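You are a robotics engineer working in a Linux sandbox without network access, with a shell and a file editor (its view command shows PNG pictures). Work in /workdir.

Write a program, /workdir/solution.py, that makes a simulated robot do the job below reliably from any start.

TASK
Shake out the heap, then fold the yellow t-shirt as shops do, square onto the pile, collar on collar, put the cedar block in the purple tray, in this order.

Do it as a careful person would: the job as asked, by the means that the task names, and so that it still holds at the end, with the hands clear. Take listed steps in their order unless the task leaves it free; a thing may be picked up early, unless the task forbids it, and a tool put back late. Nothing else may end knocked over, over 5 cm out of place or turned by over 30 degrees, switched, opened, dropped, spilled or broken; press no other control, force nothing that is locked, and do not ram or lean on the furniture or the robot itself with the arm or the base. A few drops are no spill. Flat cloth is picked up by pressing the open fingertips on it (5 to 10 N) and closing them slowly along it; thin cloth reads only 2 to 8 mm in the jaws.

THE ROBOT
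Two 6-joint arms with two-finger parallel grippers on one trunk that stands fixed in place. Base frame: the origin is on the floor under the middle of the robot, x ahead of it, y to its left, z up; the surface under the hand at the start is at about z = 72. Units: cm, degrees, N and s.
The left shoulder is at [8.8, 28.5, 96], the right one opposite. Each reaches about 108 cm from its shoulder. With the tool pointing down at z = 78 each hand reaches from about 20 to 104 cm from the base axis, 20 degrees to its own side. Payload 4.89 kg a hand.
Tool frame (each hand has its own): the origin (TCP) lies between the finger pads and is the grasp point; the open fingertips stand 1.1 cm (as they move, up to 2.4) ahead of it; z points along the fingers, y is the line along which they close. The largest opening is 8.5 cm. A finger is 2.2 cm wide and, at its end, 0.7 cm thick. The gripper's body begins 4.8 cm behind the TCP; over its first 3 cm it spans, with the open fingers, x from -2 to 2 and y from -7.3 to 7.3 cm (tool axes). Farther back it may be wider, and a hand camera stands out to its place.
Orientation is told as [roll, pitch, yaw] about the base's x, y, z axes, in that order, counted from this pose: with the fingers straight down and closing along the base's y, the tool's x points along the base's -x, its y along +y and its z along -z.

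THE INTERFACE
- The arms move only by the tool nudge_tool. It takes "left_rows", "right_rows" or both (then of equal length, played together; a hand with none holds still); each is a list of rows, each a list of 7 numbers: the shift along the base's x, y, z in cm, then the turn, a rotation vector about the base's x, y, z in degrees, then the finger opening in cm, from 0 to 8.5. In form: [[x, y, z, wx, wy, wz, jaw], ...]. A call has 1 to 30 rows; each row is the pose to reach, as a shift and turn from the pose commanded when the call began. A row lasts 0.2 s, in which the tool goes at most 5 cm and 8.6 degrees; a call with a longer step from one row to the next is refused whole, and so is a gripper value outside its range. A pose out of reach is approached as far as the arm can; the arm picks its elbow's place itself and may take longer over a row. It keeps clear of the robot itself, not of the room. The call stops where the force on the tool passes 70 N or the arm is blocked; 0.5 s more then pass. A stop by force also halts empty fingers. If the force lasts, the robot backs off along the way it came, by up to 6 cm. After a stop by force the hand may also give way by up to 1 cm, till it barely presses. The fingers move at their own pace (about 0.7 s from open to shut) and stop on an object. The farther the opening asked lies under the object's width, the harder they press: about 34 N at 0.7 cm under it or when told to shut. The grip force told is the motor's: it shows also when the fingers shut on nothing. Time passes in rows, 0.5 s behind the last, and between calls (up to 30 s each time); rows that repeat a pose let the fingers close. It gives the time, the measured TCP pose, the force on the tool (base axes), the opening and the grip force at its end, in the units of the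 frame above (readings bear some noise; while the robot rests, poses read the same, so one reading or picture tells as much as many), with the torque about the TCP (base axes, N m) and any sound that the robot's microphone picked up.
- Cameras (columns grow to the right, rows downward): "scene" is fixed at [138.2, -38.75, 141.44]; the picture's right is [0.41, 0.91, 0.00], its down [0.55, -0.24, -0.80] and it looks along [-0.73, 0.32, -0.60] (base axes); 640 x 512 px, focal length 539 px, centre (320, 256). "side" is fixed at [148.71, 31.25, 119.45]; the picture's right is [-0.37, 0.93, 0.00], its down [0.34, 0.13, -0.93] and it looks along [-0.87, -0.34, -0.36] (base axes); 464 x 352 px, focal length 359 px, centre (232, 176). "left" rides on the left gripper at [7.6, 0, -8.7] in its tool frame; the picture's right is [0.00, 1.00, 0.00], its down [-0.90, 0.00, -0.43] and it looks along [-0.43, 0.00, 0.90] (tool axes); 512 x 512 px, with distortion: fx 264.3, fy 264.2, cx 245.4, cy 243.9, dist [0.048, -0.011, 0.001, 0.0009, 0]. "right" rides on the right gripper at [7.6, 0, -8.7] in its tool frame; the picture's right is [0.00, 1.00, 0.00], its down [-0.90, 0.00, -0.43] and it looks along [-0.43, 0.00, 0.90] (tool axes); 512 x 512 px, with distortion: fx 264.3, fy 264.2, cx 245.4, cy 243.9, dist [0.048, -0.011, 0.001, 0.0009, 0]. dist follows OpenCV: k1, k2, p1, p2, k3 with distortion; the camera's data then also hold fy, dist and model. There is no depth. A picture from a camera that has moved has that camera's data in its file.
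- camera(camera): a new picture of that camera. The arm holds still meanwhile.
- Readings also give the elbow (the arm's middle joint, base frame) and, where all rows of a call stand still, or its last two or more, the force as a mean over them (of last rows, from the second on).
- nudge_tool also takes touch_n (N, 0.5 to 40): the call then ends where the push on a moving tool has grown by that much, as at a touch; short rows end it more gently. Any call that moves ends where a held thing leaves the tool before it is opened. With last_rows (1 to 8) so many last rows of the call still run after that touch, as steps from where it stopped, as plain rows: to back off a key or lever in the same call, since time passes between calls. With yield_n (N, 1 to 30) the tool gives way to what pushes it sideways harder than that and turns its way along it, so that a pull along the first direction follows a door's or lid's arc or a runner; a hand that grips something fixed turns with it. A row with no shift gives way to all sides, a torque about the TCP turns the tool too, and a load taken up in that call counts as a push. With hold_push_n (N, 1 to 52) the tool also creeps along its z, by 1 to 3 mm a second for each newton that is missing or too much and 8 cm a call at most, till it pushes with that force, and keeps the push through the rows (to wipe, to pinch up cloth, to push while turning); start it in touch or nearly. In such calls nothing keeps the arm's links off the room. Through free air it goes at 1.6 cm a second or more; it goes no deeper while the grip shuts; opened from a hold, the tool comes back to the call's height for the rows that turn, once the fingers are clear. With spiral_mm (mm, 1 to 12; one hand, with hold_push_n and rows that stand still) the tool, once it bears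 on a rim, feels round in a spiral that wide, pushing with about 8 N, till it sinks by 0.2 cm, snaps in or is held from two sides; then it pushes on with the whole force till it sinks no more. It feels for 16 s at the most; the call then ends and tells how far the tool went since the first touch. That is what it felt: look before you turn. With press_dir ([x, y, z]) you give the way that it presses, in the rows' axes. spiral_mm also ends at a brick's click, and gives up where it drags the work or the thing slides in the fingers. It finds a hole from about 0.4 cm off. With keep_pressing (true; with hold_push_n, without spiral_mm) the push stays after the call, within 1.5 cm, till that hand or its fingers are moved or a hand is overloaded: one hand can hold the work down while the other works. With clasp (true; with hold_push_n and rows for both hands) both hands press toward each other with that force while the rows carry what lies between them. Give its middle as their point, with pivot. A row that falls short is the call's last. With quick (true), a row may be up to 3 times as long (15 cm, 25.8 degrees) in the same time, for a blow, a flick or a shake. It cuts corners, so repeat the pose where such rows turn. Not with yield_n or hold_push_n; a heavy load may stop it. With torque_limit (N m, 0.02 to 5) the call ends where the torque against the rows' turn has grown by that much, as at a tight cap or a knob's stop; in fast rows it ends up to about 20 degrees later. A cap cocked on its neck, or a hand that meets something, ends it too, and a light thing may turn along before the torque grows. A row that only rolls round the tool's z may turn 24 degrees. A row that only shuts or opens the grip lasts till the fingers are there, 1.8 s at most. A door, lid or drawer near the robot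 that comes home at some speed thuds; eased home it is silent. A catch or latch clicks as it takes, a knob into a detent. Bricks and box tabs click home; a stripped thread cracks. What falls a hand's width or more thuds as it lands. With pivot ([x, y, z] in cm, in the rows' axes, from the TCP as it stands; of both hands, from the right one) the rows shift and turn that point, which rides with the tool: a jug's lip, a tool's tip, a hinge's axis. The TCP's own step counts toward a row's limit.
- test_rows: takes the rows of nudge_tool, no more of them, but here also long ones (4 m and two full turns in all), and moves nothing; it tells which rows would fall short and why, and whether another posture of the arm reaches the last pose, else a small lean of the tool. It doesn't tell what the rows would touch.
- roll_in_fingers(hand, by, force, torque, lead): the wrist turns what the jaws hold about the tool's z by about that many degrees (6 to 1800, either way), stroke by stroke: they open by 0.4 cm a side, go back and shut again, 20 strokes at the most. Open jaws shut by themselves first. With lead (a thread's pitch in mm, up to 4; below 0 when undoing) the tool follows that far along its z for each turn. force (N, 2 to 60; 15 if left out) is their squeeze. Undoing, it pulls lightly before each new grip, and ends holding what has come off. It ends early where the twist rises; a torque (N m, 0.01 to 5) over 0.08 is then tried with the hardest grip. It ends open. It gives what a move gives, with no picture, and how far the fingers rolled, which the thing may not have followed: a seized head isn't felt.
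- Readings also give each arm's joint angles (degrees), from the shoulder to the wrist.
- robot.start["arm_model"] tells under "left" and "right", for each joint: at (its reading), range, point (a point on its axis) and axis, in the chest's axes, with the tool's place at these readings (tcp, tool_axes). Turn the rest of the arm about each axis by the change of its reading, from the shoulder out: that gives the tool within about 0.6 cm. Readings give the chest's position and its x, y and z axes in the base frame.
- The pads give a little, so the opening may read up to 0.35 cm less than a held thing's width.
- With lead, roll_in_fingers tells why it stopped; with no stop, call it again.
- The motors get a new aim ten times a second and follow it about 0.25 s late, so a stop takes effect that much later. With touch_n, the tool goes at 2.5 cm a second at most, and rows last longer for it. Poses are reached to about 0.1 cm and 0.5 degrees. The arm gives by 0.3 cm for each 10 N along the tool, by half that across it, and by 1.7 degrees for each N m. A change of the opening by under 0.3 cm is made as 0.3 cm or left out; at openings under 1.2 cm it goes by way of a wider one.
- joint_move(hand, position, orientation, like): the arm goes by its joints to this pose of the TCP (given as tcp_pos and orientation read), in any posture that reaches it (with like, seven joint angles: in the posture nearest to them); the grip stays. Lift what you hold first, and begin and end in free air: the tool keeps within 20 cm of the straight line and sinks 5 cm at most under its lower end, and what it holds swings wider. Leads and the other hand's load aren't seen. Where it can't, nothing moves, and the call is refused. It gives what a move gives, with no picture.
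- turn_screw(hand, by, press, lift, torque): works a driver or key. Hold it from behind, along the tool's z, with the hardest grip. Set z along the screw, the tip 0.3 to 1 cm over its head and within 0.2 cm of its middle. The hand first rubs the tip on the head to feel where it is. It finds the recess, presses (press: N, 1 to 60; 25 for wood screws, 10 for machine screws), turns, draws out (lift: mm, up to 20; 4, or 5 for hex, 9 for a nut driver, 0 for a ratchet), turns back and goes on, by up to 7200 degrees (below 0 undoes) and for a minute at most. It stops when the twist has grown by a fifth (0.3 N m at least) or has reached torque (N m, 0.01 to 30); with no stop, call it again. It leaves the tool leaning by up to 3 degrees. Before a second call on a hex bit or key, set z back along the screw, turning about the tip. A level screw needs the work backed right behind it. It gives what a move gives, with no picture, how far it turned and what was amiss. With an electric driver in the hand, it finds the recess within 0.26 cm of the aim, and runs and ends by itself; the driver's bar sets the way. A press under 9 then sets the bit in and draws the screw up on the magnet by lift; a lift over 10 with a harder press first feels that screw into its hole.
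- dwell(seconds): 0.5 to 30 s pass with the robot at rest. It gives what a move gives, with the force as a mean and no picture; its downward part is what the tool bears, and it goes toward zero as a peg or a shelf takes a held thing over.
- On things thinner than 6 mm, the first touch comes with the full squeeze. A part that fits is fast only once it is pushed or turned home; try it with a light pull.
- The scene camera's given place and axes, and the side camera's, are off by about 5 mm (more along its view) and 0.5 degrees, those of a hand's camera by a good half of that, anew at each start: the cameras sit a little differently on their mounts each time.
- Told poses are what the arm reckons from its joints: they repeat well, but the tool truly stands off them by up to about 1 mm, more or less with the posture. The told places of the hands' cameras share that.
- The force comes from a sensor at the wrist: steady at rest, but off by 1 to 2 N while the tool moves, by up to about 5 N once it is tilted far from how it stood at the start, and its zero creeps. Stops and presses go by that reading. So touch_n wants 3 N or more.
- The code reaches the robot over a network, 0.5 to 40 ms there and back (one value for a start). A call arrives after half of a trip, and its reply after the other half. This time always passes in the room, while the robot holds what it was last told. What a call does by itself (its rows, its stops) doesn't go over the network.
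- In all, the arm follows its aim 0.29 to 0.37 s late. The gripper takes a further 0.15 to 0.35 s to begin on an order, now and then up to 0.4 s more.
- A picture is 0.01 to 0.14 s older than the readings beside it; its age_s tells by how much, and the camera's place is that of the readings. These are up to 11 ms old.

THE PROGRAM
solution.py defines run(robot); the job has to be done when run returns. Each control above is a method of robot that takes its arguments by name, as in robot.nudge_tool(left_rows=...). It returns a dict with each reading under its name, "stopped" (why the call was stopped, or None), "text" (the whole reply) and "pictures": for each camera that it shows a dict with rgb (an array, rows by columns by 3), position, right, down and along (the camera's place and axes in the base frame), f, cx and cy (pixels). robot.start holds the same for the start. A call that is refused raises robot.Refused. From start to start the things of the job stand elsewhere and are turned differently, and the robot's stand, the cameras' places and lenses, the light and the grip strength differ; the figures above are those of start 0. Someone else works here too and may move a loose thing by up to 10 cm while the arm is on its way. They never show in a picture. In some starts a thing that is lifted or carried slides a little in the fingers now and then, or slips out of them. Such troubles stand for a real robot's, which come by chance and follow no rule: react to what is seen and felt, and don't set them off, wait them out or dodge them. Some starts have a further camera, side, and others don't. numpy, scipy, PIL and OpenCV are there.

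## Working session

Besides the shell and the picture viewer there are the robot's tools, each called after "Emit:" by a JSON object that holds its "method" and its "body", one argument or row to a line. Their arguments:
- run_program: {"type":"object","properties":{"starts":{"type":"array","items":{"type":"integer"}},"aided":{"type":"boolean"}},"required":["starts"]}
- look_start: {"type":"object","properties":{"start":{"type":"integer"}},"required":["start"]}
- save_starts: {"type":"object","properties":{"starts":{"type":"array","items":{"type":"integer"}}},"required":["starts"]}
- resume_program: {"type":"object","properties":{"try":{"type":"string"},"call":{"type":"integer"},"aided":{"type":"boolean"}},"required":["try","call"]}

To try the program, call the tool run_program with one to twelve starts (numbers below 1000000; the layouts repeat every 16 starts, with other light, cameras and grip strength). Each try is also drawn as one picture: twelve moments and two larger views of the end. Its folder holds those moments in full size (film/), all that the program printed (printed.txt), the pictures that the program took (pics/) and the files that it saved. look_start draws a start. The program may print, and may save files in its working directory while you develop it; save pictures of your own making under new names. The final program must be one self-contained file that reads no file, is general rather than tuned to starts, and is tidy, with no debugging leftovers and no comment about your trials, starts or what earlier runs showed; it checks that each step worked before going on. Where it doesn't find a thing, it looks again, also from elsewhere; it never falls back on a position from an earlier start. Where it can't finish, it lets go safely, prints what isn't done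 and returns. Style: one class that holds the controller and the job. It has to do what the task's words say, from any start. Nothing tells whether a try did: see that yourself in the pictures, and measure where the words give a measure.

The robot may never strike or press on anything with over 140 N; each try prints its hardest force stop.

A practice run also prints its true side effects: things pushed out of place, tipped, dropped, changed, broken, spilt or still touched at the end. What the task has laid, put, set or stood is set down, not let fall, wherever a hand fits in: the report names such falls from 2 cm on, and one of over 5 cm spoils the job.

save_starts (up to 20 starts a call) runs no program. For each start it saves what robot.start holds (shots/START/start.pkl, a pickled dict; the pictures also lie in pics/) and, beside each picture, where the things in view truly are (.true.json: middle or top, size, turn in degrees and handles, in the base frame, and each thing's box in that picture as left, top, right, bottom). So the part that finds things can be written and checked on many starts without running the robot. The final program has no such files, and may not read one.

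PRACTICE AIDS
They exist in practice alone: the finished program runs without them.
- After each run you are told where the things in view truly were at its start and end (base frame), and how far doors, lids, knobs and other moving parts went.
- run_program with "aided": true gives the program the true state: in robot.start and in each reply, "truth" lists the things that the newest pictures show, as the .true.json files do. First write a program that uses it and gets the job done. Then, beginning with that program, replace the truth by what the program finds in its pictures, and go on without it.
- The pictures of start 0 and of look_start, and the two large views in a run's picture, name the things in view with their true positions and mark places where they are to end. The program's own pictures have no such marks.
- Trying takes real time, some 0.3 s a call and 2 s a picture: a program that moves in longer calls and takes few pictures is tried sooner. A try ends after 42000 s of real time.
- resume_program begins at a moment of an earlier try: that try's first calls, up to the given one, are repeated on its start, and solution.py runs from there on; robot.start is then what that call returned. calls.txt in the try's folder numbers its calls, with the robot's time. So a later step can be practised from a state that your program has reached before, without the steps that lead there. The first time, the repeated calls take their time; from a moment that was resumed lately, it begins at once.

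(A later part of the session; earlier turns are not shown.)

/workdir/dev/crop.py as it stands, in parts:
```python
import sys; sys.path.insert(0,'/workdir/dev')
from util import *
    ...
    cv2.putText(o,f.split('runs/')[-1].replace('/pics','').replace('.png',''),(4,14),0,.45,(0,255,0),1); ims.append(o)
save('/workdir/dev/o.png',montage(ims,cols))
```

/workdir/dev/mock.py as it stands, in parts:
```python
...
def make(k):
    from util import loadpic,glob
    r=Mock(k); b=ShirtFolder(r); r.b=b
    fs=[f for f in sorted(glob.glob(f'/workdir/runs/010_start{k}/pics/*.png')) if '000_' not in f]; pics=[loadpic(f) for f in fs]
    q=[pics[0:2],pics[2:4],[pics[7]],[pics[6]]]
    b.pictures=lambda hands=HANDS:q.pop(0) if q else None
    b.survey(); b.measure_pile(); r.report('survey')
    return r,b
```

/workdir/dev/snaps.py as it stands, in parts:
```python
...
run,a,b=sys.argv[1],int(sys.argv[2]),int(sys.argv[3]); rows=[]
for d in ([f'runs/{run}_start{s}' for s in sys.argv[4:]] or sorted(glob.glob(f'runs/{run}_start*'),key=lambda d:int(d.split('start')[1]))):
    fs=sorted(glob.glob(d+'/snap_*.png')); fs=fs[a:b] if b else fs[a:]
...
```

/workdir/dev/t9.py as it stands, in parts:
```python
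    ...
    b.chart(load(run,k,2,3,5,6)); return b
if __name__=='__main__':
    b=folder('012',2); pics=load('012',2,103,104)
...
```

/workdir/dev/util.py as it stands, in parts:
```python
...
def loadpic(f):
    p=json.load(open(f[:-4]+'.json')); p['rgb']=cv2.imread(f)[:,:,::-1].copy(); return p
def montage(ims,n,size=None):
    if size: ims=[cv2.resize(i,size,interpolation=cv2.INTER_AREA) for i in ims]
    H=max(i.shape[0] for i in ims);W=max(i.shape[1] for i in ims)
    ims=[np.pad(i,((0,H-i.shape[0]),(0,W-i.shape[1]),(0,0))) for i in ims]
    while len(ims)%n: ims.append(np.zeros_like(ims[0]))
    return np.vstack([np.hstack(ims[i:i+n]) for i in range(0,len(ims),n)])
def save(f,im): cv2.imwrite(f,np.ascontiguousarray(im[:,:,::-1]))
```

Emit:
{"method": "run_program", "body": {
  "starts": [16,17,18,19,20,21,22,25,26,27,29,30]
}}

```text
start 16: the program ran to its end; ended at 249 s after 127 calls; force stops 0; side effects: none; picture: runs/013_start16/film.png
truly, at the start (base frame, cm): yellow t-shirt middle [60.6, 37.8, 75.2], its own corners (two of the hem, then the upper outer ends) [[57.6, 45.2, 72.1], [60.7, 38.6, 72.1], [52.8, 30.0, 72.1], [66.1, 45.5, 72.1]], the middle of its top edge [61.1, 29.1, 72.5], 20% lying open; cedar block middle [82.2, 29.1, 73.1], turned 70.0 degrees; purple tray top [84.3, -40.0, 72.6], turned 90.0 degrees; folded red t-shirt middle [67.2, -40.5, 75.7], turned 91.0 degrees
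truly, at the end (base frame, cm): yellow t-shirt middle [71.7, -39.4, 79.2], its own corners (two of the hem, then the upper outer ends) [[60.4, -46.1, 77.5], [70.8, -40.4, 79.7], [71.2, -35.7, 79.3], [72.0, -40.3, 79.5]], the middle of its top edge [66.2, -32.0, 79.2], 22% lying open; cedar block middle [84.4, -40.2, 73.7], turned 90.0 degrees; purple tray top [84.3, -40.0, 72.6], turned 90.0 degrees; folded red t-shirt middle [67.2, -40.5, 75.7], turned 91.0 degrees; yellow cleaning cloth middle [17.7, 67.7, 88.1], its own corners [[28.1, 75.7, 88.2], [8.4, 76.3, 88.1], [7.7, 60.4, 88.1], [27.3, 59.8, 88.1]], 100% lying open; folded blue t-shirt middle [67.7, -39.9, 73.6], turned 89.0 degrees; order board middle [71.5, -40.0, 73.5], turned 90.0 degrees

start 17: the program ran to its end; ended at 255 s after 131 calls; force stops 0; side effects: none; picture: runs/013_start17/film.png
truly, at the start (base frame, cm): yellow t-shirt middle [75.8, -32.1, 75.2], its own corners (two of the hem, then the upper outer ends) [[75.9, -40.0, 72.1], [75.4, -32.7, 72.1], [85.8, -27.5, 72.1], [67.9, -37.3, 72.1]], the middle of its top edge [78.4, -23.8, 72.5], 21% lying open; cedar block middle [48.8, -17.4, 73.1], turned -55.0 degrees; purple tray top [46.0, 50.2, 72.6], turned -89.0 degrees
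truly, at the end (base frame, cm): yellow t-shirt middle [63.4, 51.2, 78.2], its own corners (two of the hem, then the upper outer ends) [[71.9, 57.3, 77.9], [70.2, 45.6, 78.2], [66.7, 45.4, 78.8], [69.2, 55.3, 78.9]], the middle of its top edge [74.7, 50.9, 76.5], 28% lying open; cedar block middle [46.0, 50.2, 73.7], turned -90.0 degrees; purple tray top [46.0, 50.2, 72.6], turned -89.0 degrees; folded red t-shirt middle [63.1, 50.9, 75.7], turned -88.0 degrees; order board middle [58.8, 50.4, 73.5], turned -89.0 degrees; folded blue t-shirt middle [62.6, 50.3, 73.6], turned -91.0 degrees

start 18: the program ran to its end; ended at 274 s after 147 calls; force stops 0; side effects: none; picture: runs/013_start18/film.png
truly, at the start (base frame, cm): yellow t-shirt middle [68.1, 33.0, 75.2], its own corners (two of the hem, then the upper outer ends) [[68.7, 40.9, 72.1], [68.5, 33.6, 72.1], [57.6, 29.5, 72.1], [76.5, 37.3, 72.1]], the middle of its top edge [64.6, 25.0, 72.5], 21% lying open; cedar block middle [92.2, 31.0, 73.1], turned 110.0 degrees; purple tray top [94.3, -40.0, 72.6], turned 90.0 degrees; folded red t-shirt middle [77.2, -40.5, 75.7], turned 91.0 degrees; folded blue t-shirt middle [77.7, -39.9, 73.6], turned 89.0 degrees
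truly, at the end (base frame, cm): yellow t-shirt middle [79.3, -40.3, 78.5], its own corners (two of the hem, then the upper outer ends) [[69.6, -43.7, 77.6], [71.6, -35.9, 78.1], [82.0, -39.1, 78.7], [77.5, -37.7, 77.9]], the middle of its top edge [68.6, -40.3, 77.8], 26% lying open; cedar block middle [94.4, -39.8, 73.7], turned 90.0 degrees; purple tray top [94.3, -40.0, 72.6], turned 90.0 degrees; yellow cleaning cloth middle [27.7, 67.7, 88.1], its own corners [[38.1, 75.7, 88.2], [18.4, 76.3, 88.1], [17.7, 60.4, 88.1], [37.3, 59.8, 88.1]], 100% lying open

start 19: the program ran to its end; ended at 232 s after 127 calls; force stops 0; side effects: none; picture: runs/013_start19/film.png
truly, at the start (base frame, cm): yellow t-shirt middle [64.2, -18.2, 75.2], its own corners (two of the hem, then the upper outer ends) [[62.5, -25.9, 72.1], [63.7, -18.7, 72.1], [75.0, -16.1, 72.1], [55.3, -21.4, 72.1]], the middle of its top edge [68.7, -10.7, 72.5], 21% lying open; cedar block middle [37.6, -9.8, 73.1], turned -61.0 degrees; purple tray top [37.6, 60.1, 72.6], turned -90.0 degrees; folded red t-shirt middle [54.7, 60.6, 75.7], turned -89.0 degrees; folded blue t-shirt middle [54.1, 60.0, 73.6], turned -91.0 degrees; order board middle [50.4, 60.1, 73.5], turned -90.0 degrees
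truly, at the end (base frame, cm): yellow t-shirt middle [54.5, 58.9, 78.0], its own corners (two of the hem, then the upper outer ends) [[62.5, 66.3, 77.7], [62.6, 53.8, 77.4], [59.8, 53.4, 78.5], [59.8, 65.4, 78.4]], the middle of its top edge [66.6, 59.0, 76.2], 29% lying open; cedar block middle [37.2, 59.8, 73.7], turned -90.0 degrees; purple tray top [37.6, 60.1, 72.6], turned -90.0 degrees; folded red t-shirt middle [54.7, 60.6, 75.7], turned -89.0 degrees; order board middle [50.4, 60.1, 73.5], turned -90.0 degrees; folded blue t-shirt middle [54.1, 60.0, 73.6], turned -91.0 degrees

start 20: the program ran to its end; ended at 252 s after 129 calls; force stops 0; side effects: none; picture: runs/013_start20/film.png
truly, at the start (base frame, cm): yellow t-shirt middle [71.4, -30.2, 75.2], its own corners (two of the hem, then the upper outer ends) [[70.9, -38.1, 72.1], [71.0, -30.8, 72.1], [81.8, -26.5, 72.1], [63.1, -34.7, 72.1]], the middle of its top edge [74.7, -22.1, 72.5], 21% lying open; cedar block middle [45.3, -25.9, 73.1], turned -71.0 degrees; purple tray top [40.8, 45.6, 72.6], turned -90.0 degrees
truly, at the end (base frame, cm): yellow t-shirt middle [57.8, 45.9, 78.2], its own corners (two of the hem, then the upper outer ends) [[66.3, 52.2, 77.5], [64.3, 39.6, 78.1], [60.7, 39.6, 78.7], [62.4, 48.5, 78.3]], the middle of its top edge [69.5, 44.9, 76.6], 29% lying open; cedar block middle [40.7, 45.7, 73.7], turned -90.0 degrees; purple tray top [40.7, 45.6, 72.6], turned -90.0 degrees; folded red t-shirt middle [57.8, 46.2, 75.7], turned -89.0 degrees; order board middle [53.5, 45.7, 73.5], turned -90.0 degrees; folded blue t-shirt middle [57.3, 45.6, 73.6], turned -91.0 degrees

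start 21: the program ran to its end; ended at 257 s after 128 calls; force stops 0; side effects: none; picture: runs/013_start21/film.png
truly, at the start (base frame, cm): yellow t-shirt middle [68.9, 38.9, 75.2], its own corners (two of the hem, then the upper outer ends) [[67.5, 46.7, 72.1], [69.1, 39.6, 72.1], [59.6, 32.9, 72.1], [75.9, 45.2, 72.1]], the middle of its top edge [67.5, 30.3, 72.5], 21% lying open; cedar block middle [88.9, 32.3, 73.1], turned 97.0 degrees; purple tray top [94.3, -35.0, 72.6], turned 90.0 degrees; folded red t-shirt middle [77.2, -35.5, 75.7], turned 91.0 degrees; folded blue t-shirt middle [77.7, -34.9, 73.6], turned 89.0 degrees
truly, at the end (base frame, cm): yellow t-shirt middle [80.3, -35.1, 78.1], its own corners (two of the hem, then the upper outer ends) [[69.6, -37.5, 78.3], [69.8, -32.3, 78.0], [83.8, -33.9, 77.8], [80.7, -31.1, 77.6]], the middle of its top edge [69.7, -35.9, 78.2], 27% lying open; cedar block middle [95.1, -35.0, 73.7], turned 92.0 degrees; purple tray top [94.3, -35.0, 72.6], turned 90.0 degrees; yellow cleaning cloth middle [27.7, 72.7, 88.1], its own corners [[38.1, 80.7, 88.2], [18.4, 81.3, 88.1], [17.7, 65.4, 88.1], [37.3, 64.8, 88.1]], 100% lying open

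start 22: the program ran to its end; ended at 280 s after 144 calls; force stops 0; side effects: none; picture: runs/013_start22/film.png
truly, at the start (base frame, cm): yellow t-shirt middle [71.9, 33.7, 75.2], its own corners (two of the hem, then the upper outer ends) [[71.4, 41.7, 72.1], [72.3, 34.4, 72.1], [62.1, 28.7, 72.1], [79.6, 39.3, 72.1]], the middle of its top edge [69.7, 25.3, 72.5], 20% lying open; cedar block middle [92.7, 31.5, 73.1], turned 62.0 degrees; purple tray top [94.3, -40.0, 72.6], turned 90.0 degrees; yellow cleaning cloth middle [27.7, 67.8, 88.1], its own corners [[38.1, 75.7, 88.2], [18.4, 76.3, 88.1], [17.6, 60.5, 88.1], [37.3, 59.8, 88.1]], 100% lying open
truly, at the end (base frame, cm): yellow t-shirt middle [79.4, -39.2, 78.6], its own corners (two of the hem, then the upper outer ends) [[70.2, -45.4, 78.3], [69.9, -38.6, 78.0], [80.5, -40.7, 77.8], [74.6, -38.6, 77.6]], the middle of its top edge [71.2, -34.4, 80.3], 27% lying open; cedar block middle [94.1, -40.5, 73.7], turned 90.0 degrees; purple tray top [94.3, -40.0, 72.6], turned 90.0 degrees; yellow cleaning cloth middle [27.7, 67.8, 88.1], its own corners [[38.1, 75.7, 88.2], [18.4, 76.3, 88.1], [17.6, 60.5, 88.1], [37.3, 59.8, 88.1]], 100% lying open; detergent pod middle [27.5, 81.0, 89.3], turned 87.0 degrees

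start 25: the program ran to its end; ended at 252 s after 129 calls; force stops 0; side effects: none; picture: runs/013_start25/film.png
truly, at the start (base frame, cm): yellow t-shirt middle [71.4, 32.4, 75.2], its own corners (two of the hem, then the upper outer ends) [[72.7, 40.3, 72.1], [71.9, 33.0, 72.1], [60.8, 29.6, 72.1], [80.1, 36.2, 72.1]], the middle of its top edge [67.5, 24.7, 72.5], 21% lying open; cedar block middle [95.6, 30.4, 73.1], turned 71.0 degrees; purple tray top [98.0, -40.4, 72.6], turned 89.0 degrees; yellow cleaning cloth middle [32.7, 67.7, 88.1], its own corners [[43.1, 75.7, 88.2], [23.4, 76.3, 88.1], [22.7, 60.4, 88.1], [42.3, 59.8, 88.1]], 100% lying open; folded red t-shirt middle [80.8, -40.5, 75.7], turned 90.0 degrees
truly, at the end (base frame, cm): yellow t-shirt middle [82.2, -35.6, 78.5], its own corners (two of the hem, then the upper outer ends) [[70.2, -41.7, 78.4], [69.9, -37.8, 77.8], [79.7, -29.6, 77.4], [86.2, -39.7, 80.9]], the middle of its top edge [77.0, -29.2, 79.0], 29% lying open; cedar block middle [98.0, -40.4, 73.7], turned 89.0 degrees; purple tray top [98.0, -40.4, 72.6], turned 89.0 degrees; yellow cleaning cloth middle [32.7, 67.7, 88.1], its own corners [[43.1, 75.7, 88.2], [23.4, 76.3, 88.1], [22.7, 60.4, 88.1], [42.3, 59.8, 88.1]], 100% lying open

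start 26: the program ran to its end; ended at 242 s after 128 calls; force stops 0; side effects: none; picture: runs/013_start26/film.png
truly, at the start (base frame, cm): yellow t-shirt middle [88.7, -39.6, 75.2], its own corners (two of the hem, then the upper outer ends) [[88.7, -47.5, 72.1], [88.3, -40.2, 72.1], [98.8, -35.1, 72.1], [80.7, -44.7, 72.1]], the middle of its top edge [91.4, -31.3, 72.5], 20% lying open; cedar block middle [66.0, -33.0, 73.1], turned -115.0 degrees; purple tray top [60.7, 35.0, 72.6], turned -90.0 degrees; folded red t-shirt middle [77.8, 35.5, 75.7], turned -89.0 degrees; order board middle [73.5, 35.0, 73.5], turned -90.0 degrees
truly, at the end (base frame, cm): yellow t-shirt middle [78.3, 35.0, 78.1], its own corners (two of the hem, then the upper outer ends) [[84.5, 38.8, 78.8], [84.8, 30.5, 78.2], [81.1, 30.9, 78.2], [80.9, 38.6, 79.1]], the middle of its top edge [89.7, 34.3, 75.7], 28% lying open; cedar block middle [61.0, 34.7, 73.7], turned -90.0 degrees; purple tray top [60.7, 35.0, 72.6], turned -90.0 degrees; order board middle [73.5, 35.0, 73.5], turned -90.0 degrees

start 27: the program ran to its end; ended at 249 s after 129 calls; force stops 0; side effects: none; picture: runs/013_start27/film.png
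truly, at the start (base frame, cm): yellow t-shirt middle [89.3, -43.6, 75.2], its own corners (two of the hem, then the upper outer ends) [[88.3, -51.5, 72.1], [88.9, -44.2, 72.1], [99.9, -40.6, 72.1], [80.8, -47.6, 72.1]], the middle of its top edge [93.1, -35.8, 72.5], 21% lying open; cedar block middle [61.0, -32.3, 73.1], turned -100.0 degrees; purple tray top [60.9, 35.3, 72.6], turned -91.0 degrees; order board middle [73.7, 35.2, 73.5], turned -91.0 degrees; folded red t-shirt middle [78.0, 35.6, 75.7], turned -89.0 degrees; folded blue t-shirt middle [77.4, 35.0, 73.6], turned -92.0 degrees
truly, at the end (base frame, cm): yellow t-shirt middle [78.3, 35.5, 78.1], its own corners (two of the hem, then the upper outer ends) [[84.9, 41.0, 78.3], [84.6, 31.2, 78.4], [81.9, 32.0, 77.7], [83.0, 40.6, 79.0]], the middle of its top edge [90.0, 34.1, 75.9], 28% lying open; cedar block middle [61.0, 35.3, 73.7], turned -90.0 degrees; purple tray top [60.9, 35.3, 72.6], turned -91.0 degrees

start 29: the program ran to its end; ended at 258 s after 129 calls; force stops 0; side effects: none; picture: runs/013_start29/film.png
truly, at the start (base frame, cm): yellow t-shirt middle [71.3, -22.1, 75.2], its own corners (two of the hem, then the upper outer ends) [[69.6, -29.8, 72.1], [70.8, -22.6, 72.1], [82.1, -20.0, 72.1], [62.4, -25.3, 72.1]], the middle of its top edge [75.8, -14.6, 72.5], 21% lying open; cedar block middle [41.9, -13.6, 73.1], turned -97.0 degrees; purple tray top [40.7, 55.0, 72.6], turned -90.0 degrees; folded red t-shirt middle [57.8, 55.5, 75.7], turned -89.0 degrees; folded blue t-shirt middle [57.3, 54.9, 73.6], turned -91.0 degrees; order board middle [53.5, 55.0, 73.5], turned -90.0 degrees
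truly, at the end (base frame, cm): yellow t-shirt middle [58.0, 55.4, 78.1], its own corners (two of the hem, then the upper outer ends) [[65.6, 60.5, 78.2], [66.2, 51.5, 77.4], [63.0, 51.3, 77.8], [61.2, 60.4, 78.5]], the middle of its top edge [69.7, 55.2, 76.1], 29% lying open; cedar block middle [41.2, 55.1, 73.7], turned -90.0 degrees; purple tray top [40.7, 55.0, 72.6], turned -90.0 degrees; folded red t-shirt middle [57.8, 55.5, 75.7], turned -89.0 degrees; order board middle [53.5, 55.0, 73.5], turned -90.0 degrees; folded blue t-shirt middle [57.3, 54.9, 73.6], turned -91.0 degrees

start 30: the program ran to its end; ended at 246 s after 129 calls; force stops 0; side effects: none; picture: runs/013_start30/film.png
truly, at the start (base frame, cm): yellow t-shirt middle [92.4, -41.1, 75.2], its own corners (two of the hem, then the upper outer ends) [[93.0, -49.0, 72.1], [92.0, -41.8, 72.1], [102.1, -35.9, 72.1], [84.8, -46.8, 72.1]], the middle of its top edge [94.4, -32.7, 72.5], 21% lying open; cedar block middle [63.2, -34.1, 73.1], turned -94.0 degrees; purple tray top [60.7, 35.0, 72.6], turned -90.0 degrees
truly, at the end (base frame, cm): yellow t-shirt middle [78.2, 35.1, 78.2], its own corners (two of the hem, then the upper outer ends) [[86.7, 41.7, 77.4], [85.3, 32.9, 77.5], [82.4, 27.4, 78.0], [80.6, 38.5, 79.6]], the middle of its top edge [89.8, 34.8, 76.0], 29% lying open; cedar block middle [61.1, 34.9, 73.7], turned -90.0 degrees; purple tray top [60.7, 35.0, 72.6], turned -90.0 degrees; order board middle [73.5, 35.0, 73.5], turned -90.0 degrees
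```

```bash
cd /workdir; head -1 runs/013_start16/log.txt; for d in runs/013_start*; do echo "== $d"; grep -E "package|short|on pile|DOUBT|SETBACK|!|Error|pulled" $d/log.txt | cut -c1-210; done; cat > dev/fin.py <<'E'
import sys,re; sys.path.insert(0,'/workdir/dev')
from util import *
# fin.py run tag [starts]: the pictures taken at log lines (by clock) -> rows
def pics_at(d,t,w=.45):
    calls=[l.split() for l in open(d+'/calls.txt')]; cams=[c for c in calls if c[3]=='camera']
    fs=[f for f in sorted(glob.glob(d+'/pics/*.png')) if '/000_' not in f]
    return [f for c,f in zip(cams,fs) if abs(float(c[1])-t)<=w]
def times(d,tag): return [float(re.match(r'\[ *\d+ +([\d.]+)\]',l).group(1)) for l in open(d+'/log.txt') if re.match(r'\[ *\d+ +[\d.]+\] +'+tag,l)]
def crop(f,size):
    p=loadpic(f); im=p['rgb']; c=im.astype(float)+4
    m=((c[...,2]/c[...,1]<.5)&(c[...,1]/c[...,0]>.62)&(c[...,0]>80)).astype(np.uint8); m=cv2.morphologyEx(m,cv2.MORPH_OPEN,np.ones((5,5)))
    n,l,st,ce=cv2.connectedComponentsWithStats(m)
    if n<2: u,h=np.array(im.shape[1::-1])/2,200
    else: k=1+np.argmax(st[1:,4]); u=st[k,:2]+st[k,2:4]/2; h=max(max(st[k,2:4])*.72,40)
    s=size/2/h; M=np.array([[s,0,size/2-s*u[0]],[0,s,size/2-s*u[1]]]); o=cv2.warpAffine(im,M,(size,size),flags=cv2.INTER_CUBIC)
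    cv2.putText(o,f.split('start')[-1].replace('/pics','').replace('.png',''),(4,14),0,.45,(0,255,0),1); return o
if __name__=='__main__':
    run,size,cols=sys.argv[1],int(sys.argv[2]),int(sys.argv[3]); tags=sys.argv[4].split(','); ims=[]
    for d in ([f'runs/{run}_start{s}' for s in sys.argv[5:]] or sorted(glob.glob(f'runs/{run}_start*'),key=lambda d:int(d.split('start')[1]))):
        for tag in tags:
            name,i,j=(tag.split(':')+['-1','0'])[:3] if tag.count(':')==0 else tag.split(':')
            try: ims.append(crop(pics_at(d,times(d,name)[int(i)])[int(j)],size))
            except Exception as e: ims.append(np.zeros((size,size,3),np.uint8))
    save('dev/o.png',montage(ims,cols))
E
python dev/fin.py 013 270 7 "HEM:-1:0,hung:-1:0,over:-1:0,laid:-1:0,on pile:0:0,on pile:0:1,on pile:-1:0" 16 18 21 22 25
```

```text
[    0   0.0] /workdir/runs/013_start16
== runs/013_start16
[ 1620 175.6] package [73.0, 2.4, 4.4] [22.9, 19.2] 0.06
[ 1620 175.6] short [0.0, 0.0] spots [7.3, 7.4] [7.3, -7.7]
[ 1910 201.4] on pile [-1.6, -0.9] 12.27 [24.3, 20.2] 0.32 [[-3.6, 1.8], [0.7, -1.5], [3.9, -3.3], [-0.4, 3.7]]
[ 1910 201.4] DOUBT the shirt does not lie neatly on the pile
== runs/013_start17
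[ 1197 133.8]     ! left hand out of reach, approached as far as the arm can: row 10 (row 10: the arm would meet the other arm; short by 0.8 cm and 0.0 degrees)
[ 1567 170.8] package [58.0, 10.5, -4.1] [22.2, 18.9] 0.07
[ 1567 170.8] short [0.0, 0.0] spots [7.8, 7.7] [7.8, -7.5]
[ 1919 197.2] on pile [0.9, 0.2] 0.26 [22.0, 19.8] 0.08 [[0.4, 0.5], [0.4, 0.0], [-1.4, 0.4], [-1.5, 0.1]]
== runs/013_start18
[ 1505 171.1] package [73.5, 2.8, -1.2] [23.2, 19.9] 0.07
[ 1505 171.1] short [-1.2, 0.1] spots [6.6, 8.1] [6.6, -7.8]
[ 1846 197.5] on pile [-0.6, 0.1] -0.61 [21.2, 20.0] 0.06 [[-1.6, 0.3], [-1.8, 0.3], [-0.5, 0.5], [-0.3, 0.1]]
== runs/013_start19
[ 1395 152.7] package [56.0, 0.3, 1.5] [22.3, 18.5] 0.06
[ 1395 152.7] short [-2.1, -1.7] spots [7.8, 7.3] [7.8, -7.4]
[ 1790 180.9] on pile [0.5, -1.4] -1.81 [22.6, 19.6] 0.08 [[0.6, -1.6], [0.0, 1.9], [-1.0, -0.9], [-0.4, 1.2]]
== runs/013_start20
[ 1590 169.4] package [56.0, 3.2, -0.9] [22.6, 18.8] 0.09
[ 1590 169.4] short [0.0, 0.0] spots [7.5, 7.6] [7.5, -7.6]
[ 1938 194.8] on pile [0.8, -0.3] -0.88 [22.1, 19.2] 0.07 [[0.7, -0.4], [0.4, 0.5], [-1.2, -0.1], [-0.9, 0.2]]
== runs/013_start21
[ 1616 176.7] package [74.2, 3.2, 1.2] [21.5, 18.5] 0.05
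[ 1616 176.7] short [0.0, 0.0] spots [6.6, 7.2] [6.6, -7.0]
[ 2009 204.7] on pile [-1.2, 0.1] -1.28 [21.3, 18.7] 0.06 [[-1.6, -0.1], [-2.1, 0.1], [0.3, 0.4], [0.7, -0.3]]
== runs/013_start22
[ 1563 173.3] package [74.4, 1.0, 0.9] [23.2, 20.8] 0.1
[ 1563 173.3] short [-1.6, 0.5] spots [6.9, 7.8] [6.9, -7.8]
[ 1882 199.5] on pile [-2.0, -0.3] 5.43 [22.5, 21.0] 0.12 [[-3.6, 1.5], [-1.6, -0.0], [2.4, -0.6], [0.4, 2.1]]
[ 1962 210.3]   pulled | [ 41.9 42. 102. 0. 0. -0.1] F [-1.1, -0.2, 0.5] T [3.0, -14.0] w 3.9 j -22 -22 | [ 69.5 -43.3 77.4 92.7 -5.3 -0.2] F [1.3, -0.5, -0.1] T [13.0, 11.0] w 0.19 j -106 107
[ 1984 215.7] on pile [-1.7, -0.0] 6.89 [22.9, 20.6] 0.12 [[-3.4, 1.9], [-0.9, -0.8], [2.5, -0.9], [-0.0, 1.9]]
[ 2052 225.4]   pulled | [ 41.9 42. 102. 0. 0. -0.1] F [-0.6, -0.3, 0.0] T [5.0, -9.0] w 3.9 j -22 -22 | [ 69.2 -41.7 77.3 91.3 -5.2 -0. ] F [0.9, -0.4, 0.1] T [8.0, 7.0] w 0.19 j -104 104
[ 2068 230.6] on pile [-1.2, 0.1] 7.06 [22.7, 20.5] 0.1 [[-3.0, 2.0], [-0.5, -1.1], [2.0, -0.8], [-0.6, 1.7]]
[ 2068 230.6] DOUBT the shirt does not lie neatly on the pile
== runs/013_start25
[ 1643 173.9] package [73.9, 1.0, 3.0] [21.2, 19.4] 0.08
[ 1644 173.9] short [-3.7, 2.4] spots [7.3, 6.7] [7.3, -7.8]
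[ 1959 200.7] on pile [0.9, -3.2] 14.89 [26.2, 20.5] 0.2 [[-0.4, 0.7], [4.8, 0.4], [3.0, -6.0], [-2.3, 7.2]]
[ 1959 200.7] DOUBT the shirt does not lie neatly on the pile
== runs/013_start26
[ 1641 172.9] package [61.5, -1.4, -0.6] [22.1, 18.5] 0.08
[ 1641 172.9] short [0.0, 0.0] spots [7.8, 6.9] [7.8, -7.5]
[ 1983 199.8] on pile [1.2, -0.5] -4.23 [21.5, 18.5] 0.08 [[1.4, -1.4], [0.0, 1.1], [-2.3, 0.2], [-0.9, -0.5]]
== runs/013_start27
[  927 101.4]     ! stops so far: 1 / stopped in row 9 (left hand): the arm was blocked (arm near the other arm); the commanded pose is now the measured one
[ 1009 106.6]     ! stops so far: 1
[ 1037 108.4]     ! stops so far: 1
[ 1083 111.8]     ! stops so far: 1
[ 1158 116.9]     ! stops so far: 1
[ 1182 119.1]     ! stops so far: 1
[ 1186 122.8]     ! stops so far: 1
[ 1193 126.4]     ! stops so far: 1
[ 1207 127.6]     ! stops so far: 1
[ 1222 128.7]     ! stops so far: 1
[ 1265 131.1]     ! stops so far: 1
[ 1331 134.8]     ! stops so far: 1
[ 1360 137.2]     ! stops so far: 1
[ 1363 140.0]     ! stops so far: 1
[ 1371 143.5]     ! stops so far: 1
[ 1388 144.7]     ! stops so far: 1
[ 1402 145.8]     ! stops so far: 1
[ 1441 148.2]     ! stops so far: 1
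[ 1501 151.9]     ! stops so far: 1
[ 1533 154.3]     ! stops so far: 1
[ 1536 157.8]     ! stops so far: 1
[ 1541 161.8]     ! stops so far: 1
[ 1552 163.0]     ! stops so far: 1
[ 1567 164.1]     ! stops so far: 1
[ 1605 166.5]     ! stops so far: 1
[ 1680 171.3]     ! stops so far: 1
[ 1709 173.6]     ! stops so far: 1
[ 1713 178.3]     ! stops so far: 1
[ 1718 180.9]     ! stops so far: 1
[ 1719 180.9] package [61.5, -1.8, -1.4] [22.7, 18.0] 0.06
[ 1719 180.9] short [0.0, 0.0] spots [8.2, 7.2] [8.2, -7.2]
[ 1726 184.7]     ! stops so far: 1
[ 1747 185.9]     ! stops so far: 1
[ 1814 188.6]     ! stops so far: 1
[ 1880 192.3]     ! stops so far: 1
[ 1940 196.6]     ! stops so far: 1
[ 2004 200.7]     ! stops so far: 1
[ 2026 203.0]     ! stops so far: 1
[ 2031 207.7]     ! stops so far: 1
[ 2032 207.7] on pile [0.9, -0.1] -0.09 [22.1, 19.6] 0.09 [[0.6, 0.1], [0.6, 0.4], [-1.3, 0.2], [-1.3, 0.4]]
[ 2034 209.3]     ! stops so far: 1
[ 2036 211.2]     ! stops so far: 1
[ 2039 213.0]     ! stops so far: 1
[ 2040 214.9]     ! stops so far: 1
[ 2042 216.4]     ! stops so far: 1
[ 2046 219.2]     ! stops so far: 1
[ 2048 220.7]     ! stops so far: 1
[ 2049 222.2]     ! stops so far: 1
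[ 2050 223.2]     ! stops so far: 1
[ 2053 226.5]     ! stops so far: 1
[ 2057 229.7]     ! stops so far: 1
[ 2060 232.3]     ! stops so far: 1
[ 2062 234.2]     ! stops so far: 1
[ 2064 235.6]     ! stops so far: 1
[ 2067 238.9]     ! stops so far: 1
[ 2071 241.4]     ! stops so far: 1
[ 2073 242.9]     ! stops so far: 1
[ 2074 243.9]     ! stops so far: 1
[ 2075 245.6]     ! stops so far: 1
[ 2077 246.8]     ! stops so far: 1
[ 2079 248.6]     ! stops so far: 1
== runs/013_start29
[ 1910 205.7] package [58.6, 0.7, -1.2] [23.0, 19.1] 0.09
[ 1910 205.7] short [-0.6, 0.0] spots [7.4, 7.6] [7.4, -7.6]
[ 2177 232.5] on pile [0.8, 0.1] 0.62 [22.0, 19.5] 0.06 [[0.3, 0.4], [0.5, -0.0], [-1.1, 0.2], [-1.4, 0.2]]
== runs/013_start30
[ 1650 177.6] package [61.2, -2.1, 1.9] [22.3, 18.7] 0.09
[ 1650 177.6] short [0.0, 0.0] spots [7.4, 7.4] [7.4, -7.5]
[ 1993 204.2] on pile [0.9, -0.2] -0.69 [22.1, 19.8] 0.1 [[0.7, 0.1], [0.5, 0.7], [-1.4, 0.4], [-1.2, 0.4]]
```

View /workdir/dev/o.png

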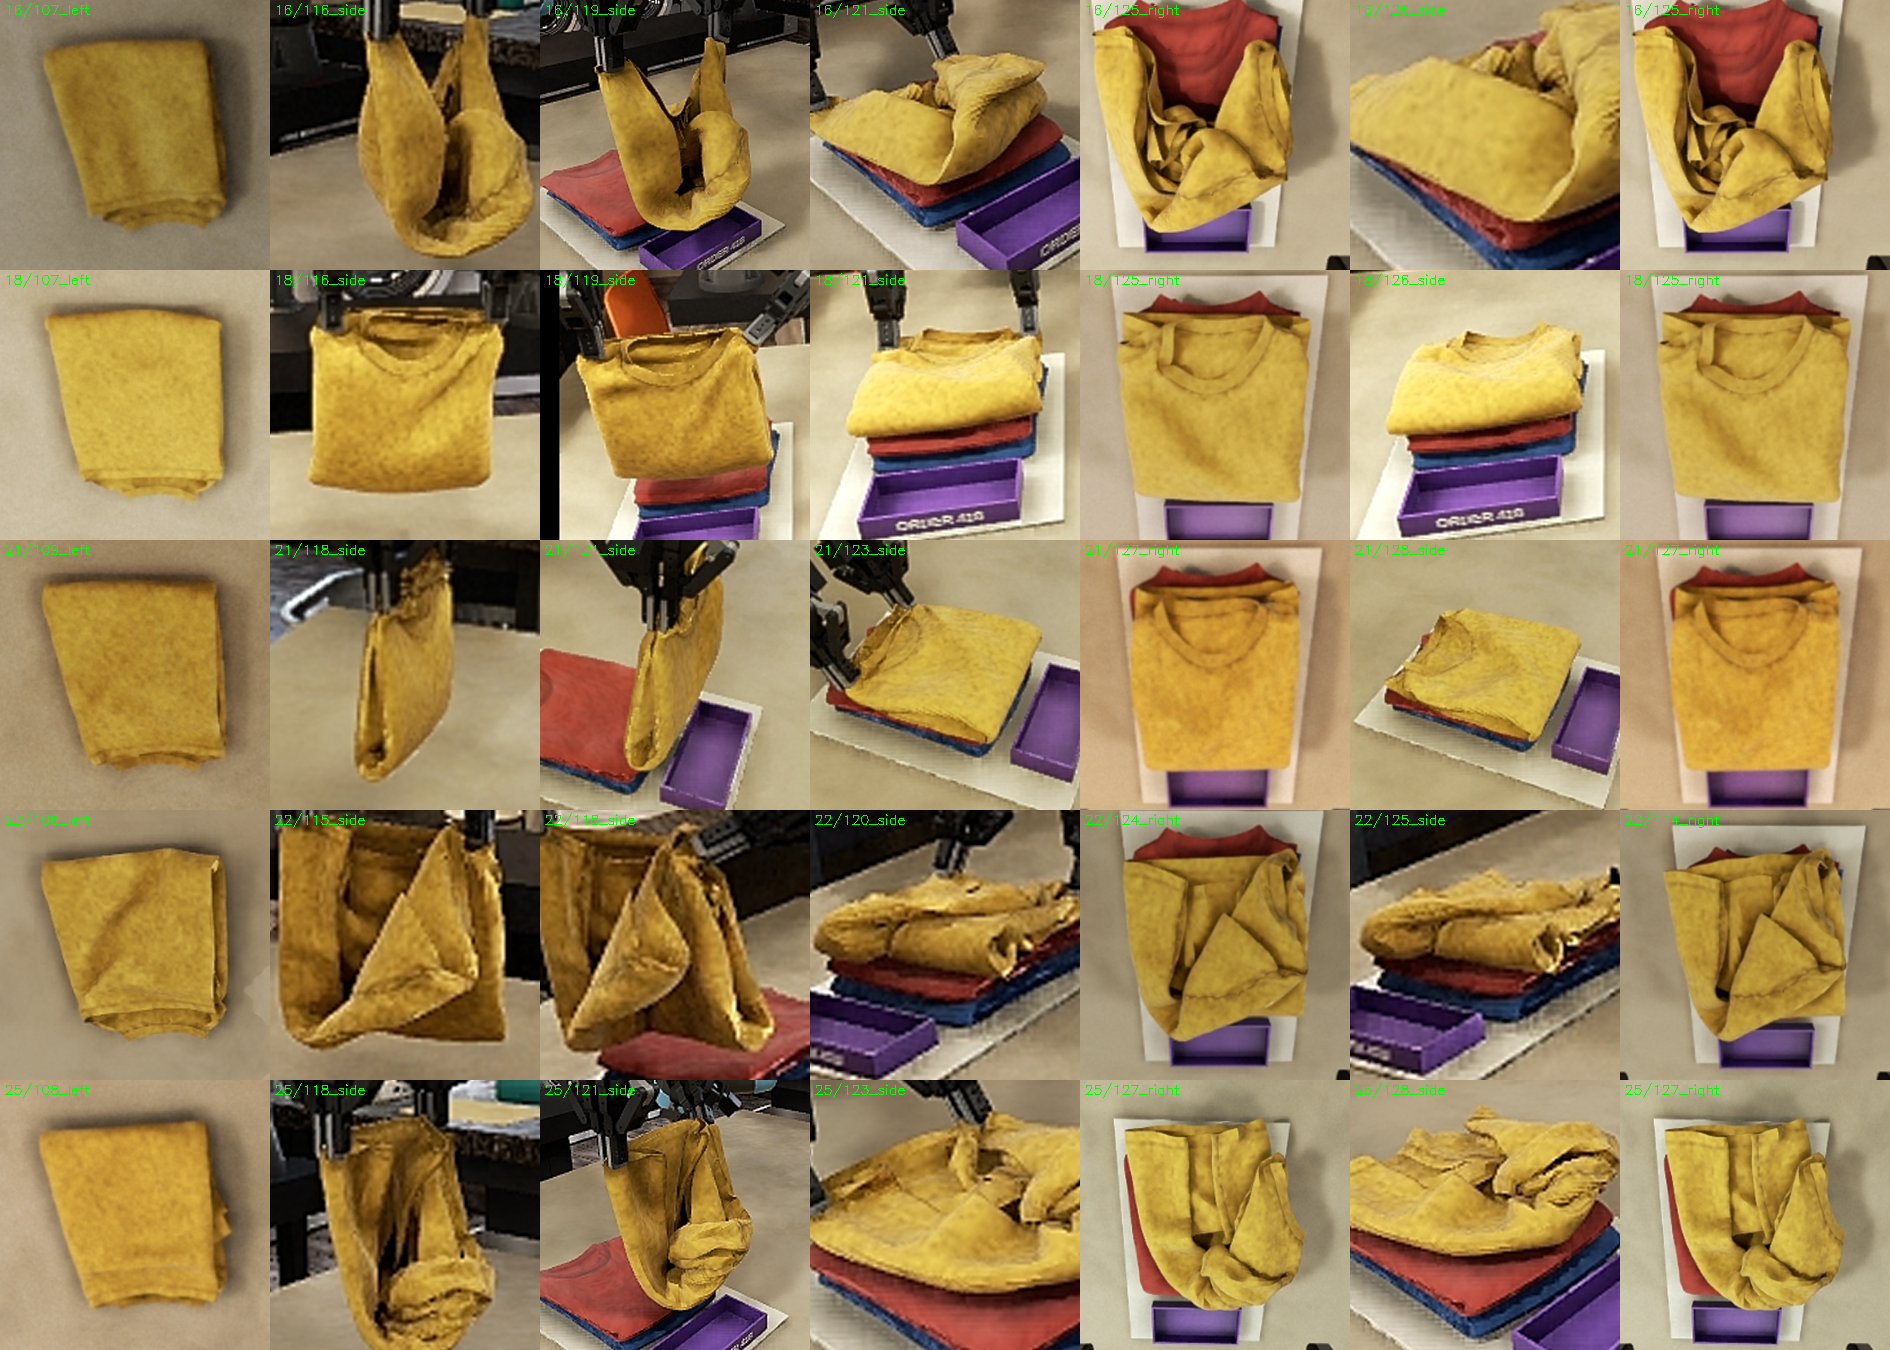

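```bash
cd /workdir; python dev/fin.py 013 270 6 "HEM:-1:0,hung:-1:0,over:-1:0,laid:-1:0,on pile:0:0,on pile:0:1" 17 19 20 26 27 29 30; for s in 16 18 21 22 25; do grep -A9 " HEM" runs/013_start$s/log.txt | grep -E "down|pinched|hung" | sed -e 's/T \[[^]]*\]//g' | cut -c1-220; done; grep -B3 -A3 -m1 "was blocked" runs/013_start27/log.txt | cut -c1-250;  grep -B3 -A2 -m1 "other arm" runs/013_start17/log.txt | cut -c1-250
```

```text
[ 1649 180.8]   down | [ 82.2 10.6 72.4 -85.6 5.3 0.6] F [-0.7, 0.3, 3.4]  w 5.04 j -73 -73 | [83.4 -4.5 72.5 94.5 5.5 0.5] F [-0.4, -0.7, 6.2]  w 5.0 j -78 78
[ 1705 183.5]   pinched | [ 80. 10.4 72.4 -85.7 5.3 0.3] F [0.7, 1.0, 6.0]  w 0.28 j -73 -73 | [81.3 -4.7 72.7 94.5 5.1 0.5] F [2.1, 0.4, 8.8]  w 0.32 j -78 78
[ 1756 186.6]   hung | [ 66.7 9.7 98.5 -85.6 0. -0.2] F [-0.4, 0.3, -0.5]  w 0.24 j -69 -69 | [68. -6.1 98.4 94.4 -0.1 0.4] F [0.2, 0.1, 0.5]  w 0.28 j -75 75
[ 1535 176.1]   down | [ 82.9 10.8 72.4 -91. 5.5 0. ] F [0.3, 1.3, 4.0]  w 5.17 j -79 -79 | [82.6 -5.2 72.5 88.6 5.3 -0.3] F [-0.3, -0.3, 4.5]  w 5.0 j -73 73
[ 1603 179.3]   pinched | [ 80.8 10.8 72.5 -91. 5.4 -0.1] F [1.1, 2.0, 9.8]  w 0.52 j -78 -78 | [80.5 -5. 72.6 88.7 5.1 -0.6] F [1.4, 0.9, 8.8]  w 0.52 j -72 72
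[ 1652 182.1]   hung | [ 67.4 11.4 97.9 -90.9 0.1 -0. ] F [0.1, 0.8, -0.4]  w 0.43 j -76 -76 | [67.1 -5.2 97.9 88.7 0.1 -0.1] F [-0.3, 0.5, 0.2]  w 0.52 j -69 69
[ 1642 181.8]   down | [ 83.1 10.7 72.4 -88.9 5.9 0.1] F [0.1, -0.2, 4.9]  w 5.09 j -77 -76 | [83.5 -3.7 72.4 91.4 5.6 0.5] F [-1.0, 0.1, 4.9]  w 5.09 j -74 74
[ 1705 184.4]   pinched | [ 81. 10.7 72.5 -88.9 5.4 0.2] F [2.4, 0.7, 8.6]  w 0.57 j -76 -76 | [81.3 -3.7 72.6 91.4 5.5 0.4] F [1.4, 1.8, 9.9]  w 0.42 j -74 74
[ 1772 187.3]   hung | [ 67.6 10.7 96.9 -88.8 0.4 0.2] F [0.8, -1.3, -1.0]  w 0.57 j -73 -73 | [67.9 -4.3 97. 91.2 0.5 0.5] F [0.1, 1.0, 0.2]  w 0.42 j -70 70
[ 1590 178.3]   down | [ 83.5 9. 72.4 -89.2 5.4 -0. ] F [-1.1, 0.7, 3.7]  w 4.99 j -76 -76 | [83.9 -6.7 72.5 91.1 5.6 0.2] F [-0.3, -0.5, 6.3]  w 4.99 j -76 76
[ 1647 181.0]   pinched | [ 81.3 9. 72.5 -89. 5.2 0.2] F [-0.6, 0.3, 8.5]  w 0.32 j -75 -75 | [81.7 -6.7 72.6 91.1 5.3 0.3] F [1.7, 0.7, 7.2]  w 0.29 j -76 76
[ 1704 184.1]   hung | [ 68. 9. 98.1 -89.1 0. 0. ] F [0.6, -0.6, 0.0]  w 0.29 j -72 -72 | [68.4 -7.3 98.2 90.9 -0. 0.2] F [-0.1, 0.2, -0.5]  w 0.26 j -72 73
[ 1668 179.1]   down | [ 83.4 8.3 72.5 -87.2 5.5 0.3] F [-0.2, -0.4, 2.5]  w 5.12 j -73 -73 | [84.1 -6.3 72.4 93. 5.5 0.5] F [-0.3, 0.5, 2.2]  w 5.04 j -78 78
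[ 1688 180.2]   down | [ 83.4 8.4 72.3 -87.2 5.6 0.3] F [0.0, -0.5, 4.6]  w 5.16 j -73 -73 | [84.1 -6.3 72.3 93. 5.6 0.5] F [-0.7, 0.5, 4.7]  w 5.08 j -78 78
[ 1744 182.9]   pinched | [ 81.2 8.3 72.4 -87.1 5.3 0.5] F [1.5, 0.5, 7.5]  w 0.43 j -73 -73 | [82. -6.3 72.4 92.9 5.3 0.3] F [2.3, 1.1, 6.7]  w 0.43 j -77 77
[ 1793 185.8]   hung | [ 67.8 7.9 97.7 -87.3 0.1 -0.2] F [0.1, -0.7, -0.5]  w 0.43 j -69 -69 | [68.6 -7.4 97.6 93. 0.2 0.1] F [0.1, 0.5, -0.6]  w 0.4 j -75 75
[  870  92.3] front [4.5, 6.699999809265137]
[  870  92.3] plans [3.0, -7.9, 0.3, -1.7, 3.4]
[  886  99.0]   down | [51.8 19.3 72.1 44.7 -2. 1.6] F [-0.3, -0.3, 4.9] T [-2.0, 0.0] w 4.07 j 55 56 | [ 79.3 20.7 72.5 -14.7 -21.8 7.4] F [1.2, 0.3, 1.6] T [-5.0, 14.0] w 4.05 j 50 -50
[  927 101.4]     ! stops so far: 1 / stopped in row 9 (left hand): the arm was blocked (arm near the other arm); the commanded pose is now the measured one
[  927 101.4]   pinched | [53. 18.1 72.1 44.7 -2.1 1.1] F [0.4, 0.1, 2.5] T [0.0, 6.0] w 0.28 j 57 57 | [ 78.8 19. 72.5 -14.8 -21.7 7. ] F [1.1, 0.0, 0.8] T [1.0, 14.0] w 0.32 j 50 -50
[ 1009 106.6]     ! stops so far: 1
[ 1009 106.6]   lifted | [ 59.3 11.1 118.9 -47.6 -0.1 -0.1] F [0.6, 0.3, -0.3] T [-6.0, 10.0] w 0.28 j -30 -30 | [ 59.3 -13.6 119. -107.4 0.  0.1] F [0.4, 0.4, 0.2] T [-5.0, 4.0] w 0.32 j 123 -123
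[ 1194 130.8] take 2.36 13.85
[ 1194 130.8] take 35.09 16.93
[ 1194 130.8] plans [1.6, -1.3]
[ 1197 133.8]     ! left hand out of reach, approached as far as the arm can: row 10 (row 10: the arm would meet the other arm; short by 0.8 cm and 0.0 degrees)
[ 1220 136.4]   down | [88.3 23.9 72.1 -4.6 0.1 1.9] F [-0.4, -0.4, 2.8] T [2.0, -6.0] w 4.03 j -2 -2 | [55.8 29.6 72.1 -4.5 0.4 2.2] F [-0.1, 0.7, 2.8] T [-12.0, -5.0] w 4.03 j 51 -51
[ 1237 137.5]   down | [88.3 23.9 72.1 -4.6 0.1 1.9] F [-0.6, 0.0, 4.5] T [-3.0, -6.0] w 4.03 j -2 -2 | [55.9 29.6 72.1 -4.5 0.3 2.3] F [-0.2, 0.4, 4.7] T [-14.0, -5.0] w 4.03 j 51 -51
```

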